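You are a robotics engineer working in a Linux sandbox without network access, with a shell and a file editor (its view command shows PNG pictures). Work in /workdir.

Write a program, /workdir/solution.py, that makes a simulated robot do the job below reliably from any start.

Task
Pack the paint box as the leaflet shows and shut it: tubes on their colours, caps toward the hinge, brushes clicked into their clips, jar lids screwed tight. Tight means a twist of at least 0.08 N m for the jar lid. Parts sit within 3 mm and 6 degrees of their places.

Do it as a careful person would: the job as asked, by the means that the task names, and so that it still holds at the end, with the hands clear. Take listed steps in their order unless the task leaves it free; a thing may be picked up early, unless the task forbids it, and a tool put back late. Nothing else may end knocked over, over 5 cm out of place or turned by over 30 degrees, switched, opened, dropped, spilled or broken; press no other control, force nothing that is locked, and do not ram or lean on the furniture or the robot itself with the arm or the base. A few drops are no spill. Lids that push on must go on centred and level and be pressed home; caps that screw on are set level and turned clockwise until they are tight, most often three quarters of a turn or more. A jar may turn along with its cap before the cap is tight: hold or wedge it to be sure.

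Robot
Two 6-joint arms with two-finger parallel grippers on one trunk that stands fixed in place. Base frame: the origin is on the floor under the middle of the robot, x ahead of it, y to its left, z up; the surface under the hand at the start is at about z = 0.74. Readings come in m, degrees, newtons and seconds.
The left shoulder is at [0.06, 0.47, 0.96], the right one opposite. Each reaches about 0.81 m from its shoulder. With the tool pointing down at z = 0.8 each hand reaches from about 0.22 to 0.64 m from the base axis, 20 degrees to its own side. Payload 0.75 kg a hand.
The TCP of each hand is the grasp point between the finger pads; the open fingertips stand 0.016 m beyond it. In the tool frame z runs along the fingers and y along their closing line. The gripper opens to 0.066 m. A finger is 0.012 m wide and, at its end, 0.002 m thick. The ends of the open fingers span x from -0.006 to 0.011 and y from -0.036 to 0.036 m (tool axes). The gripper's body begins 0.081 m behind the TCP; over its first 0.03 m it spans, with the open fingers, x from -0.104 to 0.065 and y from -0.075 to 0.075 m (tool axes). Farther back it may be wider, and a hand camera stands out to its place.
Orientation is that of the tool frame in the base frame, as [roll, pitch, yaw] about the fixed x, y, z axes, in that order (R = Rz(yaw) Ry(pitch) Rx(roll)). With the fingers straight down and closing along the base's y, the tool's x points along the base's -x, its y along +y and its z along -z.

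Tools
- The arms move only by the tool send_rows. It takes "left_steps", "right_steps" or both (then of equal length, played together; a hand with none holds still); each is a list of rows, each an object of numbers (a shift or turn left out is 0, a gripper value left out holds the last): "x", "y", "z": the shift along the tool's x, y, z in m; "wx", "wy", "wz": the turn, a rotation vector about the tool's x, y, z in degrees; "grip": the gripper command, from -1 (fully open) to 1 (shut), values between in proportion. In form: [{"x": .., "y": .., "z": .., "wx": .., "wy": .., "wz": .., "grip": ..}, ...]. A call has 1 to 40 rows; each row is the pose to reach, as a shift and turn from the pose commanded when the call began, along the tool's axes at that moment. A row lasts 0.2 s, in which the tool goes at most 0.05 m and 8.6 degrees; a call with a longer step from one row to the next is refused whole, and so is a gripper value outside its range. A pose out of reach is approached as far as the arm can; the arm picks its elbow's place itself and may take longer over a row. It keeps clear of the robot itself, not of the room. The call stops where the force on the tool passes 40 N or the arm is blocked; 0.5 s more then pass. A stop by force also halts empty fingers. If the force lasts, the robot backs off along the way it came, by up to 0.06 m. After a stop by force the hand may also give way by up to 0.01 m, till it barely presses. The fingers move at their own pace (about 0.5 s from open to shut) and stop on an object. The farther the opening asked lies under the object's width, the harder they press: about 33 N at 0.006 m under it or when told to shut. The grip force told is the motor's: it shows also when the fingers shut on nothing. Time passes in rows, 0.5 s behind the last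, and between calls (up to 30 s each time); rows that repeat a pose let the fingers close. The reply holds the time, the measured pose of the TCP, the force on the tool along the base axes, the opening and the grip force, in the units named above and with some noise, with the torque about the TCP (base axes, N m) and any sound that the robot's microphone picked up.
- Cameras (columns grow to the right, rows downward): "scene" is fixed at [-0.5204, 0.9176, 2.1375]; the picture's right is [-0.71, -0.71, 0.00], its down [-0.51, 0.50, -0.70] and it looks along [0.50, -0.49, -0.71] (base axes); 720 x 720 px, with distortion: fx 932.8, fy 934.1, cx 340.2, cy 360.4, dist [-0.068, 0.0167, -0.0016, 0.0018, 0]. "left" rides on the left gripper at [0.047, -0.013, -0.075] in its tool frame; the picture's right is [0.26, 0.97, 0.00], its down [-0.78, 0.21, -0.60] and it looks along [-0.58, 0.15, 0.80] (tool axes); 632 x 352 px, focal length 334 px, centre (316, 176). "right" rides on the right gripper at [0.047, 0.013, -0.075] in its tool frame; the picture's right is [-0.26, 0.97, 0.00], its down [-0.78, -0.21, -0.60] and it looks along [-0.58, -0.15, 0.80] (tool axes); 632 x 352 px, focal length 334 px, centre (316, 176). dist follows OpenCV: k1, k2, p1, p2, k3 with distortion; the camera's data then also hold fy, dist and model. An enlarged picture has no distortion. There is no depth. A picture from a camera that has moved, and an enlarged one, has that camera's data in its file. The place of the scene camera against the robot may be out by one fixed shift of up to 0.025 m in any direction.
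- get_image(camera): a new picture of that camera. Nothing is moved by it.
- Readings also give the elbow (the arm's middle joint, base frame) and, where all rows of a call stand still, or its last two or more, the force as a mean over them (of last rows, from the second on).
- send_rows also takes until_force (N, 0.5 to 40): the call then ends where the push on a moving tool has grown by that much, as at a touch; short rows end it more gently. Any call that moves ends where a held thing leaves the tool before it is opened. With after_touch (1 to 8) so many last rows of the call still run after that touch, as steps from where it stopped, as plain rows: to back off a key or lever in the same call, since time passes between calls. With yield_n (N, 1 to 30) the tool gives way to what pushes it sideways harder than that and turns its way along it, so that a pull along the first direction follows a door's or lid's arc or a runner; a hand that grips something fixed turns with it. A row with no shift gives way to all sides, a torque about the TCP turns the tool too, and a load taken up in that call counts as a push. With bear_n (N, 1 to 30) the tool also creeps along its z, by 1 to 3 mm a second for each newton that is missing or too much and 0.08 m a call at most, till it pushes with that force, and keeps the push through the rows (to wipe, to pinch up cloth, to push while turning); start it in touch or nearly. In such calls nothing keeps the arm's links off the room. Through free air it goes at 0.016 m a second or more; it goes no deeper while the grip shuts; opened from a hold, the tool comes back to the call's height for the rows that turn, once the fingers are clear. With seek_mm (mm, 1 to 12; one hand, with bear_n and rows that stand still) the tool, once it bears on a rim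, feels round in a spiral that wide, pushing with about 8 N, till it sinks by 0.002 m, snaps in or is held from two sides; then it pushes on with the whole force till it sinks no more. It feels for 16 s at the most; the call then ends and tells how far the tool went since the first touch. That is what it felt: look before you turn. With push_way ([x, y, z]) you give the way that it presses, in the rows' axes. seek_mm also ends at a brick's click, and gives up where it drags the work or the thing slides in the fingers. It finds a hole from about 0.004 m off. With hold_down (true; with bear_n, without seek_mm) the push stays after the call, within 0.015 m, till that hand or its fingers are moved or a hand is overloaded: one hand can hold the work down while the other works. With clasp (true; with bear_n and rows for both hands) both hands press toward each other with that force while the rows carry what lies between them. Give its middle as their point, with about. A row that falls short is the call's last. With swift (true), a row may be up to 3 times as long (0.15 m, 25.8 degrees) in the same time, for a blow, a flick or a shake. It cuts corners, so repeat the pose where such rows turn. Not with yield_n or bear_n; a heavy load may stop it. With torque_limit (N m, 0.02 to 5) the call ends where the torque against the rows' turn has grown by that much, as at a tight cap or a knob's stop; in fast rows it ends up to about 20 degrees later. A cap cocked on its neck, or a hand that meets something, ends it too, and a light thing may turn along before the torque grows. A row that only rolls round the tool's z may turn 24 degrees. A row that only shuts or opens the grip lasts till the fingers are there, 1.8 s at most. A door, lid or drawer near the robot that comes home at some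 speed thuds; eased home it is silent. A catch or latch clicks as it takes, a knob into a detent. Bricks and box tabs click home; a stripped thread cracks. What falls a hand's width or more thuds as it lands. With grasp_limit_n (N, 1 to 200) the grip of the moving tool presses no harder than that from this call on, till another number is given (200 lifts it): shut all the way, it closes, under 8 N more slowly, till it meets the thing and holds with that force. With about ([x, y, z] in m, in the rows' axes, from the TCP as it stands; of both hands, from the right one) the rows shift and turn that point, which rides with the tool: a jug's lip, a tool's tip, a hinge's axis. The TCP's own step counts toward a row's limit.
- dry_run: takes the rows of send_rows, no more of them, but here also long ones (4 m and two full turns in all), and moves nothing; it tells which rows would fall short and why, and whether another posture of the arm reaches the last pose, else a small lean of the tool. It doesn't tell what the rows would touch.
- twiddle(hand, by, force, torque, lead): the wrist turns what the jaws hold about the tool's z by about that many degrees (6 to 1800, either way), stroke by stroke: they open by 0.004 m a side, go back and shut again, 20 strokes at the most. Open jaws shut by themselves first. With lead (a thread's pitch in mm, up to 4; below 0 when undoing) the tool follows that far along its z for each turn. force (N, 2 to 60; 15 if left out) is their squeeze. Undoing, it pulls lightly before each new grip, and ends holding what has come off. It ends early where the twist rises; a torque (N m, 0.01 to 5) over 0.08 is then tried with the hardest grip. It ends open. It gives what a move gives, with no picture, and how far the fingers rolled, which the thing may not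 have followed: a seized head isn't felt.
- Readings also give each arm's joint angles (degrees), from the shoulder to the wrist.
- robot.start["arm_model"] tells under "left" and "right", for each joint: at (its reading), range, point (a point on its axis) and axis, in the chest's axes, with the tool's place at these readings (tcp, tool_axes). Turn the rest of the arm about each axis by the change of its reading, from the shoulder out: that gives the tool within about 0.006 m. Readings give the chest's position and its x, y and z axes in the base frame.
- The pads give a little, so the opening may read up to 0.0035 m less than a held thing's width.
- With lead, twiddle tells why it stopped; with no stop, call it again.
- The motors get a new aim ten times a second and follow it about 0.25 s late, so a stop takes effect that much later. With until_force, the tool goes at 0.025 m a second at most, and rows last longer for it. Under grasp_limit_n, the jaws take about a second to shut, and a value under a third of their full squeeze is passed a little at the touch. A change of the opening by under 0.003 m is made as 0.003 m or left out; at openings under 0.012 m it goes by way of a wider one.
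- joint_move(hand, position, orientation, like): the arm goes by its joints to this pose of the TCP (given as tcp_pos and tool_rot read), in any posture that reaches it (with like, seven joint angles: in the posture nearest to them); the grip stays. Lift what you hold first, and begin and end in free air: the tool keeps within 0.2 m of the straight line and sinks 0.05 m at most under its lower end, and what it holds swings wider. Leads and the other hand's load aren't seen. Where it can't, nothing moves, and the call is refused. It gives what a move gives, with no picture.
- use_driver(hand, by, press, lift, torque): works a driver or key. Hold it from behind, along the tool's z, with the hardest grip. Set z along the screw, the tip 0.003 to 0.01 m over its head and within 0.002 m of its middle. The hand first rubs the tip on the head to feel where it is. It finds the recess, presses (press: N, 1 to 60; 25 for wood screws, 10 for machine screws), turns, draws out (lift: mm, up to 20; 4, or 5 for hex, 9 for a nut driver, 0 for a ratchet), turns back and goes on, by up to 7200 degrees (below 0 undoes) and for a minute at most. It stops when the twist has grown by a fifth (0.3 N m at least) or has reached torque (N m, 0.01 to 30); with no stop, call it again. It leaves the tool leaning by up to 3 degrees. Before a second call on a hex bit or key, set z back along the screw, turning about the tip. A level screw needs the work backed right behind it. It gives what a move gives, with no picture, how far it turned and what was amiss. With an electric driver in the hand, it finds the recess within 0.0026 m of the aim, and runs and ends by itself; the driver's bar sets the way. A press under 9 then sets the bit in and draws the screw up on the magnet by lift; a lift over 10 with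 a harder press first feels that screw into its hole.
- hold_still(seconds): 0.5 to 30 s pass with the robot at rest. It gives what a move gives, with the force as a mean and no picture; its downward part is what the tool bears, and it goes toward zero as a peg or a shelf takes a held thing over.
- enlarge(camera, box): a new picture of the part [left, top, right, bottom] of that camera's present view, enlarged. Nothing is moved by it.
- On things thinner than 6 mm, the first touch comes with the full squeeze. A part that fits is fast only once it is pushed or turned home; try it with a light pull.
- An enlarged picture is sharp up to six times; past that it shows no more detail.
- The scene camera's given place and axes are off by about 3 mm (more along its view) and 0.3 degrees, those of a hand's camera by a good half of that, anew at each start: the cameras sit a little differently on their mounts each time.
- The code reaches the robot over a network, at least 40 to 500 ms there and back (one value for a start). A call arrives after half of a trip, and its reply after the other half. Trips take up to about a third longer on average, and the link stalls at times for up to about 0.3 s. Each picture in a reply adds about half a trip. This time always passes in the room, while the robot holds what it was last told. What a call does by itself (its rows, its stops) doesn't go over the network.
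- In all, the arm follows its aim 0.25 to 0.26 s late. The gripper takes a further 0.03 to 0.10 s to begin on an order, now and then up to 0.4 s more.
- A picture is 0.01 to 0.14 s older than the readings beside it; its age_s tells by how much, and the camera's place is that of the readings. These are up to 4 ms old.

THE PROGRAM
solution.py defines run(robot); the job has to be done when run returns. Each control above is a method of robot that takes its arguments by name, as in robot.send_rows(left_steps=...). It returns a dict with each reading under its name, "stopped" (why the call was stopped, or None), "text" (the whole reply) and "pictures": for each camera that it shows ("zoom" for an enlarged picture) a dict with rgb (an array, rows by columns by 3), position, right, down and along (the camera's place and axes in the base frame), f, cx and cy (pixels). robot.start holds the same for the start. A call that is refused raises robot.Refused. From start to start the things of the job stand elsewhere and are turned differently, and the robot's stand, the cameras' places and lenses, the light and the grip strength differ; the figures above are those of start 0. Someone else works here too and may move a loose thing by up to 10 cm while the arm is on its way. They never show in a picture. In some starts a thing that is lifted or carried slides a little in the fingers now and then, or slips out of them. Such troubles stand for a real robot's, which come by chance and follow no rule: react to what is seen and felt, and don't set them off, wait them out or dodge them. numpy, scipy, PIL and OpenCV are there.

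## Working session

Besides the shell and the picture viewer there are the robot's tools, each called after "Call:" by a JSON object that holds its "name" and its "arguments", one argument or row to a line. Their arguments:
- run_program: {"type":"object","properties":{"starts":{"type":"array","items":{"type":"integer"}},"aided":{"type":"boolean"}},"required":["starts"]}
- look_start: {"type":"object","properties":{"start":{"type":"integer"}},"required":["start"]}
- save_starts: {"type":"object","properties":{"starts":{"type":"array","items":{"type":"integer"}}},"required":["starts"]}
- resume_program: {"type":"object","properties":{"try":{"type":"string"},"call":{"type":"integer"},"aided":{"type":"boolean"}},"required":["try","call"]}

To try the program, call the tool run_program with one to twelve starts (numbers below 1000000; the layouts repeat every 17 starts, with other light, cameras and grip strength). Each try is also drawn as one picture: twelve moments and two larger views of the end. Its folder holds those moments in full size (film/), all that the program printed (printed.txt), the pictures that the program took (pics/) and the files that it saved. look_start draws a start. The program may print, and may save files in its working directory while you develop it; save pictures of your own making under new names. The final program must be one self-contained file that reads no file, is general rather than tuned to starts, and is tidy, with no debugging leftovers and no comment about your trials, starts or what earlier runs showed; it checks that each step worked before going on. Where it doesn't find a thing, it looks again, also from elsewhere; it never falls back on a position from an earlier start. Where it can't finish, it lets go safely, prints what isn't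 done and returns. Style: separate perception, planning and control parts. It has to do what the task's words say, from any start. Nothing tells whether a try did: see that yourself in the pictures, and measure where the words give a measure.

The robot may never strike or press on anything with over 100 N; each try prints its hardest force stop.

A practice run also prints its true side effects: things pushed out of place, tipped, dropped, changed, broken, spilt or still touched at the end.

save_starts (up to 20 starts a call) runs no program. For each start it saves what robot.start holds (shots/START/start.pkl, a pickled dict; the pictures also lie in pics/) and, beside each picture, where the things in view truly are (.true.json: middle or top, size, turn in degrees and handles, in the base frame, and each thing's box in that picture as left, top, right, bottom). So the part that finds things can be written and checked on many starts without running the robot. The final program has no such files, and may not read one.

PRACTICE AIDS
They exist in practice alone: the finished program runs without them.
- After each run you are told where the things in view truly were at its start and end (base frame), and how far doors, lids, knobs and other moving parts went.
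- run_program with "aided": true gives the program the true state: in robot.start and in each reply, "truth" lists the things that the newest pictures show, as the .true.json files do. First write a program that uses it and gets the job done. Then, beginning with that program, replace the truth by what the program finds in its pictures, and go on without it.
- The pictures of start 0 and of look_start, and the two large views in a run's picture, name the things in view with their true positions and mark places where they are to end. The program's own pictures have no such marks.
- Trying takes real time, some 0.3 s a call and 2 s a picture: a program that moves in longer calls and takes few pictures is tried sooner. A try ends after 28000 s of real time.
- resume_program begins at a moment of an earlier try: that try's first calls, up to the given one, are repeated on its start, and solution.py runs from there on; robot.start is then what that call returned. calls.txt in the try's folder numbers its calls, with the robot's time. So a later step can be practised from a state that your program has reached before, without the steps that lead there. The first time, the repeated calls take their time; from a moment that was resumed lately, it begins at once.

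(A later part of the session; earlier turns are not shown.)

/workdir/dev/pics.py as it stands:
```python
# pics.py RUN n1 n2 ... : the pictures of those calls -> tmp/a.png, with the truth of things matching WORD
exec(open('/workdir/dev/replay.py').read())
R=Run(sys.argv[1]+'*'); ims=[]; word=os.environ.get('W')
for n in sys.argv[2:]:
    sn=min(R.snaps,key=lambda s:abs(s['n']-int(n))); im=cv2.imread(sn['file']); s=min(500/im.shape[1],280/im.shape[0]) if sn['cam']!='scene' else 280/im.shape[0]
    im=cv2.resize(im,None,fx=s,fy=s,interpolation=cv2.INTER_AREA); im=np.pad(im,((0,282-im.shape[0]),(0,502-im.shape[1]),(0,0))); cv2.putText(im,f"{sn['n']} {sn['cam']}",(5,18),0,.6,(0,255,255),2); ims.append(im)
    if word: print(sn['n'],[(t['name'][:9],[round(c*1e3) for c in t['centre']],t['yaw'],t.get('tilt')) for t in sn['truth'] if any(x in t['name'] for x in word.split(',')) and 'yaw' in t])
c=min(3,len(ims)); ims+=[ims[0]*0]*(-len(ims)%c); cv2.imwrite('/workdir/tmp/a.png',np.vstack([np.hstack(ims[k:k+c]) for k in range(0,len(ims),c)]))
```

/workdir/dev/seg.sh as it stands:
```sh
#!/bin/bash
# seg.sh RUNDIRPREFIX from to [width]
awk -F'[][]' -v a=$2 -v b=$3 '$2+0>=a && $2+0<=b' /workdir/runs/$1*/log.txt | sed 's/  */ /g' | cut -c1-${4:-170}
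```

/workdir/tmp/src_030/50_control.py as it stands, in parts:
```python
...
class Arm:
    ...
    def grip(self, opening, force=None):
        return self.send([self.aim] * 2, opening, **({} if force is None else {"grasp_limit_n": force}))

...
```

Call:
{"name": "run_program", "arguments": {
  "starts": [12,0],
  "aided": true
}}

```text
start 12: the program ran to its end; ended at 1307 s after 521 calls; force stops 0; side effects: none; picture: runs/031_start12/film.png
truly, at the start (base frame, m): paint box middle [0.365, 0.074, 0.758], turned -88.0 degrees; white paint tube middle [0.475, 0.276, 0.749], turned 85.0 degrees; yellow paint tube middle [0.418, 0.38, 0.749], turned 34.0 degrees; orange paint tube middle [0.67, 0.205, 0.749], turned 138.0 degrees; red paint tube middle [0.273, 0.345, 0.749], turned 79.0 degrees; purple paint tube middle [0.316, 0.284, 0.749], turned 91.0 degrees; blue paint tube middle [0.37, 0.542, 0.749], turned 99.0 degrees; green paint tube middle [0.27, 0.489, 0.749], turned 177.0 degrees; wax jar middle [0.538, -0.27, 0.758], turned -81.0 degrees; wax jar middle [0.32, -0.278, 0.758], turned -111.0 degrees; tack tin middle [0.412, -0.335, 0.759], turned 166.0 degrees; red paint brush middle [0.397, -0.199, 0.756], turned 9.0 degrees; blue paint brush middle [0.386, -0.133, 0.756], turned 9.0 degrees; black paint brush middle [0.392, -0.166, 0.757], turned 9.0 degrees; jar lid middle [0.285, -0.334, 0.745], turned 3.0 degrees; jar lid middle [0.241, -0.255, 0.745], turned 28.0 degrees
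truly, at the end (base frame, m): paint box middle [0.365, 0.075, 0.758], turned -88.0 degrees; white paint tube middle [0.321, 0.2, 0.757], turned -87.0 degrees; yellow paint tube middle [0.322, 0.166, 0.757], turned -88.0 degrees; orange paint tube middle [0.324, 0.136, 0.757], turned -87.0 degrees; red paint tube middle [0.323, 0.098, 0.757], turned -88.0 degrees; purple paint tube middle [0.327, 0.067, 0.757], turned -88.0 degrees; blue paint tube middle [0.327, 0.034, 0.757], turned -88.0 degrees; green paint tube middle [0.327, 0.0, 0.757], turned -88.0 degrees; wax jar middle [0.538, -0.27, 0.758], turned -81.0 degrees; wax jar middle [0.32, -0.278, 0.758], turned -111.0 degrees; tack tin middle [0.412, -0.335, 0.759], turned 166.0 degrees; red paint brush middle [0.401, 0.103, 0.765], turned -88.0 degrees; blue paint brush middle [0.386, -0.133, 0.756], turned 9.0 degrees; black paint brush middle [0.392, -0.166, 0.757], turned 9.0 degrees; jar lid middle [0.285, -0.334, 0.745], turned 3.0 degrees; jar lid middle [0.241, -0.255, 0.745], turned 28.0 degrees
CAPPED
calls 521 pics 181 real 1012 cpu 199 sim 1307.3

start 0: the program ran to its end; ended at 1919 s after 1031 calls; force stops 0; side effects: none; picture: runs/031_start0/film.png
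truly, at the start (base frame, m): paint box middle [0.456, 0.005, 0.758], turned -85.0 degrees; white paint tube middle [0.344, 0.23, 0.749], turned -82.0 degrees; yellow paint tube middle [0.417, 0.464, 0.749], turned -140.0 degrees; orange paint tube middle [0.328, 0.295, 0.749], turned -104.0 degrees; red paint tube middle [0.486, 0.217, 0.749], turned 64.0 degrees; purple paint tube middle [0.286, 0.435, 0.749], turned -111.0 degrees; blue paint tube middle [0.657, 0.185, 0.749], turned -137.0 degrees; green paint tube middle [0.656, 0.316, 0.749], turned 27.0 degrees; wax jar middle [0.578, -0.452, 0.758], turned 82.0 degrees; wax jar middle [0.283, -0.132, 0.758], turned 108.0 degrees; tack tin middle [0.275, -0.285, 0.759], turned -4.0 degrees; red paint brush middle [0.435, -0.259, 0.756], turned 0.0 degrees; blue paint brush middle [0.435, -0.192, 0.756], turned 0.0 degrees; black paint brush middle [0.435, -0.225, 0.757], turned 0.0 degrees; jar lid middle [0.592, -0.242, 0.745], turned -50.0 degrees; jar lid middle [0.398, -0.336, 0.745], turned 125.0 degrees
truly, at the end (base frame, m): paint box middle [0.36, 0.02, 0.758], turned -88.0 degrees; white paint tube middle [0.314, 0.143, 0.757], turned -88.0 degrees; yellow paint tube middle [0.316, 0.111, 0.757], turned -88.0 degrees; orange paint tube middle [0.317, 0.077, 0.757], turned -89.0 degrees; red paint tube middle [0.319, 0.044, 0.757], turned -88.0 degrees; purple paint tube middle [0.319, 0.011, 0.757], turned -88.0 degrees; blue paint tube middle [0.321, -0.02, 0.757], turned -88.0 degrees; green paint tube middle [0.323, -0.055, 0.757], turned -88.0 degrees; wax jar middle [0.307, -0.098, 0.766], turned 2.0 degrees; wax jar middle [0.363, -0.098, 0.773], turned -2.0 degrees; tack tin middle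 [0.43, -0.094, 0.767], turned 92.0 degrees; red paint brush middle [0.396, 0.049, 0.765], turned -88.0 degrees; blue paint brush middle [0.423, 0.05, 0.766], turned -88.0 degrees; black paint brush middle [0.45, 0.051, 0.766], turned -88.0 degrees; jar lid middle [0.307, -0.098, 0.782], turned -94.0 degrees; jar lid middle [0.363, -0.078, 0.776], turned -3.0 degrees
CAPPED
calls 1031 pics 271 real 1584 cpu 183 sim 1919.1
```

```bash
cd /workdir
python3 dev/sum.py 031 3500
```

```text
031_start0 ready t=88 | [48]survey black brush | [48]aside jar | [96]drag [378.3 24.1] -88 | [125]x1 packed white tube True [ 0.5 -1.5 -0. -0.4] true [ 0.4 -2.4 -0.5 0. ] tilt 0 | [266]x1 packed blue tube False [-1. -3.3 -0. 1. ] true [-0.5 -2.1 -0.5 0. ] tilt 0 | [301]x1 packed blue tube False [-2.5 -0. -0. 6.2] true [-2.4 -0. 0.5 5. ] tilt 3 | [336]x1 packed blue tube False [ 2.3 -1.8 -0. -0.2] true [ 2.5 -2.2 0.5 -1. ] tilt 4 | [346]!the blue tube is not in the hand. | [645]!the jar doesn't go in. | [684]x9 packed jar True [ 0.2 -0.4 -0. -0.8] true [-0. 0.2 0. -1. ] tilt 0 | [789]x1 packed lid False [-2.4 0.6 -0.2 0.1] true [-3. 0.3 0.5 0. ] tilt 9 | [835]x4 packed lid True [ 0.1 -0.4 -1.6 0. ] true [-0.1 -0.8 -0.5 0. ] tilt 0 | [846]!the fingers have lost their hold in turning. | [903]x3 packed lid False [-3.2 0.6 -0.4 -0.2] true [-19. 2.9 -11.5 -0. ] tilt 82 | [903]x0 screwed False [-19. 2.9 -11.5 -0. ] tilt 82 | [940]survey lid | [947]!the lid is not to be found. | [979]survey lid | [986]!the lid is not to be found. | [1019]survey lid | [1028]!the lid is not where it was. | [1031]CAPPED | [1031]calls 1031 pics 271 real 1584 cpu 183 sim 1919.1 

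031_start12 ready t=101 | [44]survey  | [75]x1 packed white tube False [ 0.6 -0.2 1.8 0.1] true [ 1.6 1.6 -0.5 -2. ] tilt 30 | [105]x1 packed white tube True [-1.1 -0.7 0. 4. ] true [-0.5 -0.3 -0.5 1. ] tilt 30 | [162]x1 packed orange tube False [-0.3 0.8 1. -0.1] true [-3.4 0.5 -0.5 1. ] tilt 30 | [166]!the orange tube is not where it was. | [198]survey orange tube | [204]!the orange tube is not to be found. | [233]survey orange tube | [234]left hand out of reach, approached as far as the arm can: row 5 (row 5: the arm would  | [234]!a pose was out of reach. | [372]survey orange tube | [379]!the orange tube is not to be found. | [408]survey orange tube | [414]!the orange tube is not to be found. | [445]survey orange tube | [452]!the orange tube is not to be found. | [482]survey orange tube | [488]!the orange tube is not to be found. | [521]stopped in row 4 (right hand): the held thing left the tool; the commanded pose is now | [521]!stopped in row 4 (right hand): the held thing left the tool; the commanded pose is now the measured one. | [521]CAPPED | [521]calls 521 pics 181 real 1012 cpu 199 sim 1307.3 
```

```bash
cd /workdir; dev/seg.sh 031_start12 44 167 135 | grep "take\|grip\|held\|packed\|lowered"; W="white,orange" python3 dev/pics.py 031_start12 49 58 67 73 158 166
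```

```text
[44] take white tube left [474.6 275.9 749.5] tilt 20 [-20. 31. 110. -29. 25. 9.]
[53] grip 0.0 -> 20.7
[57] held 0.84 261 [-0. 0.3 -0.1 -0. -0.1 -0.5] est [ 2.6 0.2 45. 0.4] true [ 2.5 -0.4 45.5 1. ] tilt 1
[61] held 0.76 263 [ 0. 0. -0.1 -0. -0. -0.1] est [ 0.4 -0.1 21.3 -0.1] true [ 0.5 -1.4 21.5 0. ] tilt 1
[66] lowered True [-0.2 -0.6 1.8]
[67] grip 24.7 -> 20.7
[68] grip 24.7 -> 20.7
[75] packed white tube False [ 0.6 -0.2 1.8 0.1] true [ 1.6 1.6 -0.5 -2. ] tilt 30
[80] take white tube left [327.7 194.8 757.5] tilt 16 [-51. 34. 100. 11. 59. 121.]
[89] grip 0.0 -> 19.2
[93] held 0.73 187 [-0.3 -0.3 0. -0. -0.1 1.4] est [-3. -1. 42.2 -1.5] true [-2.6 -2.3 40.5 -1. ] tilt 19
[97] held 0.66 178 [ 0.1 -0. -0.1 -0. -0.1 0.1] est [-0.7 -0.8 18.9 -0.2] true [ 0.5 -1.4 17.5 0. ] tilt 19
[101] lowered True [0.2 0.1 1.6]
[102] grip 23.2 -> 22.8
[105] packed white tube True [-1.1 -0.7 0. 4. ] true [-0.5 -0.3 -0.5 1. ] tilt 30
[105] take yellow tube left [417.1 379. 749.3] tilt 0 [-14. 26. 117. -0. 37. 42.]
[113] grip 0.0 -> 21.0
[117] held 0.88 368 [-0.2 0.3 -0.2 0. -0.1 0.1] est [ 0.6 0.6 44.7 0.1] true [ 1.6 0.4 45.5 0. ] tilt 1
[119] held 0.83 375 [-0. -0.1 0. -0. 0. -0.2] est [ 0.1 0.1 20.3 0. ] true [ 0.5 -0.5 20.5 0. ] tilt 0
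[124] lowered True [-0.7 0.7 -0.5]
[125] grip 25.0 -> 23.4
[126] grip 25.0 -> 23.4
[129] packed yellow tube True [-0.8 0.2 -0. -0.6] true [-0.5 -0.5 -0.5 0. ] tilt 0
[129] take orange tube left [669.6 204.3 749.3] tilt 22 [-22. 66. 39. -9. 54. -66.]
[139] grip 0.0 -> 20.7
[144] held 0.82 370 [-0.4 0.4 -0.3 -0. -0. 0.3] est [ 3.4 -1. 42.7 0.1] true [ 3.5 -0.8 43.5 0. ] tilt 2
[147] held 0.85 388 [ 0. 0.2 -0.1 -0. 0. -0.1] est [ 0.3 -0.6 21.3 0.5] true [ 0.5 -0.7 22.5 1. ] tilt 2
[153] lowered True [0.3 0.2 0.9]
[154] grip 24.1 -> 23.1
[155] grip 24.1 -> 23.1
[162] packed orange tube False [-0.3 0.8 1. -0.1] true [-3.4 0.5 -0.5 1. ] tilt 30
[164] take orange tube left [323. 135.5 757.5] tilt 22 [-57. 44. 82. 12. 73. 115.]
[166] recover File "solution.py", line 2283, in pack self.take(way) ~~~~~~~~~^^^^^ File "solution.py", line 2522, in g r=f(s,*a,**k) Fi
50 [('white pai', [475, 276, 749], 85.0, 0), ('orange pa', [670, 205, 749], 138.0, 0)]
57 [('white pai', [320, 195, 803], -87.0, 1), ('orange pa', [670, 205, 749], 138.0, 0)]
71 [('white pai', [323, 196, 757], -90.0, 30), ('orange pa', [670, 205, 749], 138.0, 0)]
73 [('white pai', [323, 196, 757], -90.0, 30), ('orange pa', [670, 205, 749], 138.0, 0)]
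158 [('white pai', [321, 199, 757], -87.0, 30), ('orange pa', [324, 135, 757], -87.0, 30)]
166 [('white pai', [321, 199, 757], -87.0, 30), ('orange pa', [324, 135, 757], -87.0, 30)]
```

View /workdir/tmp/a.png

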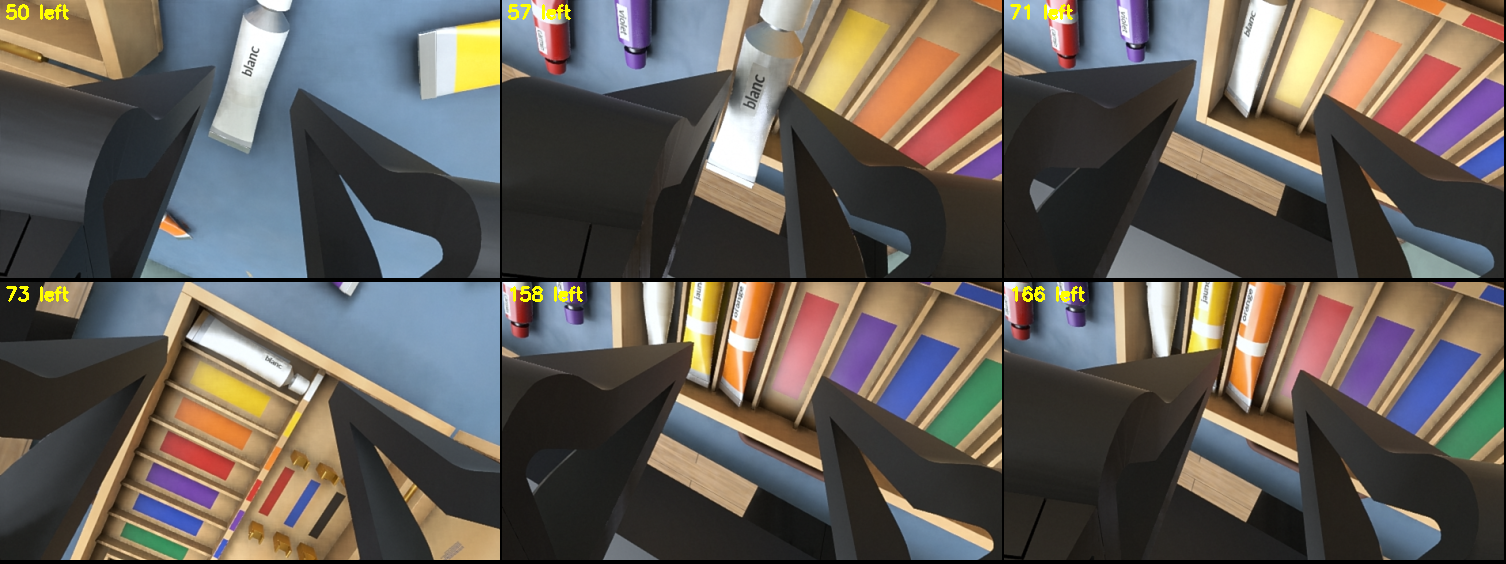

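```bash
cd /workdir
dev/seg.sh 031_start0 232 380 135 | grep "take\|grip\|held\|packed\|lowered" | head -42; dev/seg.sh 031_start0 760 850 135 | grep -v "boxfit\|=====" | tail -42
```

```text
[240] grip 0.0 -> 21.0
[245] held 0.85 195 [-0.5 0.6 -0.1 0. -0.2 0.9] est [-0.9 -4.1 45.8 -0.7] true [-0.6 -7.1 47.5 -1. ] tilt 2
[249] held 0.82 190 [ 0. -0. -0.1 0. -0.1 0.4] est [-0.8 -0.3 20.6 -0.4] true [ 0.5 -4.1 22.5 0. ] tilt 3
[256] lowered True [1.4 0. 1.7]
[257] grip 25.0 -> 21.0
[258] grip 25.0 -> 21.0
[266] packed blue tube False [-1. -3.3 -0. 1. ] true [-0.5 -2.1 -0.5 0. ] tilt 0
[268] take blue tube right [324. -16.3 757.5] tilt 29 [52. 39. 96. 41. 28. 16.]
[279] grip 0.0 -> 20.0
[283] held 0.96 180 [-0.2 0.3 0.4 0. 0.2 -1.5] est [ 2.5 2. 43.7 1.6] true [ 1.7 1.8 43.5 1. ] tilt 0
[287] held 0.88 211 [-0.3 -0.2 0.5 0. 0.2 -0. ] est [ 1.6 -0. 19. 0. ] true [ 1.6 -0.2 19.5 0. ] tilt 1
[291] lowered True [0.4 1.3 1.2]
[292] grip 23.8 -> 22.5
[293] grip 23.8 -> 22.7
[301] packed blue tube False [-2.5 -0. -0. 6.2] true [-2.4 -0. 0.5 5. ] tilt 3
[303] take blue tube right [325.6 -13.3 757.5] tilt 8 [57. 46. 76. 7. 52. 46.]
[313] grip 0.0 -> 20.8
[317] held 0.96 253 [ 0. -0.4 0.2 -0. -0.1 1.4] est [-1.2 1.8 46.1 -1.2] true [-1.3 1.9 46.5 -1. ] tilt 9
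[321] held 0.94 249 [-0. 0.1 0.1 0. -0. -0. ] est [ 0.2 0.4 19.6 -0.2] true [-0.4 -0.1 20.5 0. ] tilt 9
[328] lowered True [-1.2 -1.7 -0.2]
[329] grip 24.8 -> 24.5
[336] packed blue tube False [ 2.3 -1.8 -0. -0.2] true [ 2.5 -2.2 0.5 -1. ] tilt 4
[338] take blue tube right [323.5 -17.6 757.5] tilt 8 [57. 45. 78. 6. 51. 52.]
[346] grip 0.0 -> 24.5
[348] grip 32.5 -> 32.5
[351] take green tube left [660.6 316.8 749.3] tilt 14 [-12. 58. 53. -6. 55. 55.]
[361] grip 0.0 -> 21.0
[365] held 0.90 375 [ 0. 0.5 -0.4 0. -0.2 -0.3] est [ 0.8 1.4 42.5 0.8] true [ 0.8 3.7 44.5 0. ] tilt 0
[369] held 0.88 377 [ 0.1 -0.1 -0.3 0. -0. -0.2] est [-0.2 0.1 21.7 0.1] true [-0.3 1.7 23.5 0. ] tilt 0
[373] lowered False [ 2.5 -2.2 6. ]
[375] held 0.88 365 [-0.6 -0.2 -1.6 -0. 5.4 -0.2] est [ 0.2 1. 22.6 1. ] true [-0.3 1.7 23.5 0. ] tilt 6
[772] held 1.00 71 [-0.1 -0.1 -0. 0. -0. -0. ] est [-0.5 0.7 43. -0. ] true [-1. 0.3 43.5 0. ] tilt 1
[775] settled [0.8 0.9 0.7] 0.4
[776] held 1.00 69 [ 0.1 -0. -0. 0. -0. -0.1] est [-0.6 0.8 12.7 -0.5] true [-1. 0.3 13.5 0. ] tilt 0
[779] settled [0.3 0.3 0.1] 0.3
[781] lowered True [0.2 1.3 1.8]
[782] grip 42.8 -> 42.8
[785] ok lid sup 0.98 n 55 col 0.89 sh 0.99 [365. -86.6 787.3] err [ 4. -0.6 -0.7 -0.2]
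[787] ok lid sup 1.00 n 44 col 0.84 sh 1.00 [364.9 -86.2 787.3] err [ 3.9 -0.2 -0.7 -0.2]
[789] ok lid sup 0.98 n 44 col 0.84 sh 1.00 [365.1 -86.1 787.2] err [ 4.1 -0.1 -0.8 -0.2]
[789] packed lid False [-2.4 0.6 -0.2 0.1] true [-3. 0.3 0.5 0. ] tilt 9
[791] ok lid sup 1.00 n 42 col 0.86 sh 1.00 [365.3 -85.9 787.1] err [ 4.3 0.1 -0.9 -0.2]
[791] take lid right [365.3 -85.9 787.1] tilt 0 [ 51. 38. 83. -0. 58. 139.]
[793] ok lid sup 0.95 n 58 col 0.88 sh 1.00 [364.6 -87.2 786.8] err [ 3.6 -1.2 -1.2 -0.2]
[795] settled [ 0.2 0.6 -0.6] 0.3
[796] ok lid sup 0.98 n 82 col 0.87 sh 1.00 [365. -87. 787.5] err [ 4. -1. -0.5 -0.2]
[799] settled [ 0.7 -1.5 -0.7] 0.4
[800] grip 0.0 -> 32.8
[804] held 1.00 73 [-0. -0.3 -0.4 0. -0. 0. ] est [ 0.5 0.4 42.3 -0.1] true [-0. 0.2 43.5 0. ] tilt 3
[807] settled [ 0.6 -0.6 -0.2] 0.3
[808] held 0.99 74 [ 0.2 -0. -0.3 0. -0. 0. ] est [ 0.4 0.2 12.7 0.2] true [-0. 0.2 13.5 -0. ] tilt 3
[811] settled [0.1 0.9 3.4] 0.4
[812] lowered False [-0.3 0.8 6.9]
[814] held 1.00 73 [ 0.1 0.2 -2. -0.1 -1.1 0.5] est [-0.7 0.8 12.3 -0.5] true [-1. 0.3 13.5 0. ] tilt 3
[817] settled [2.3 1.7 4.3] 0.8
[818] lowered False [3.2 2.8 8.3]
[820] held 1.00 71 [-0.6 -0.1 -0.5 0. -0. 0. ] est [ 1.8 -1.8 8.8 0.1] true [ 0.9 -1.8 10.5 0. ] tilt 1
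[823] settled [0.7 1.8 3.5] 0.4
[824] lowered False [ 1. -0.5 5.8]
[826] held 1.00 68 [-0.9 -0.1 -2.1 0.1 4. 0.4] est [ 1.1 -0.2 10.2 -0.3] true [-0. 0.2 11.5 0. ] tilt 6
[829] settled [-0.2 -0.9 -1.9] 0.1
[831] lowered True [-0.2 0.5 -1.2]
[832] grip 42.5 -> 42.5
[835] ok lid sup 0.97 n 67 col 0.87 sh 1.00 [364. -89.1 785.9] err [ 4. -0.1 -1.1 -0.2]
[835] packed lid True [ 0.1 -0.4 -1.6 0. ] true [-0.1 -0.8 -0.5 0. ] tilt 0
[838] ok lid sup 1.00 n 63 col 0.83 sh 1.00 [364.1 -88.7 786.2] err [ 4.1 0.3 -0.8 -0.2]
[841] settled [-0.3 -0.1 -0.1] 0.4
[842] ok lid sup 0.95 n 80 col 0.80 sh 1.00 [363.8 -88.6 786.3] err [ 3.8 0.4 -0.7 -0.2]
[844] settled [ 0.6 0.8 -0.3] 0.3
[845] grip 0.0 -> 33.3
[846] PRINT Trying anew: the fingers have lost their hold in turning.
[846] recover (s,*a,**k) File "solution.py", line 1935, in twist if spin_by(angle, math.ceil(angle / 6.7), torque_limit=torque, bear_n=
[848] grip 38.5 -> 39.0
```

```bash
cd /workdir; ls; wc -l src/*.py
```

```text
dev
pics
runs
shots
solution.py
src
start0
tmp
   164 src/00_geometry.py
   187 src/10_shapes.py
   282 src/20_vision.py
   120 src/25_things.py
   449 src/30_world.py
   134 src/40_plan.py
   379 src/45_ways.py
   236 src/50_control.py
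   507 src/60_job.py
  2458 total
```

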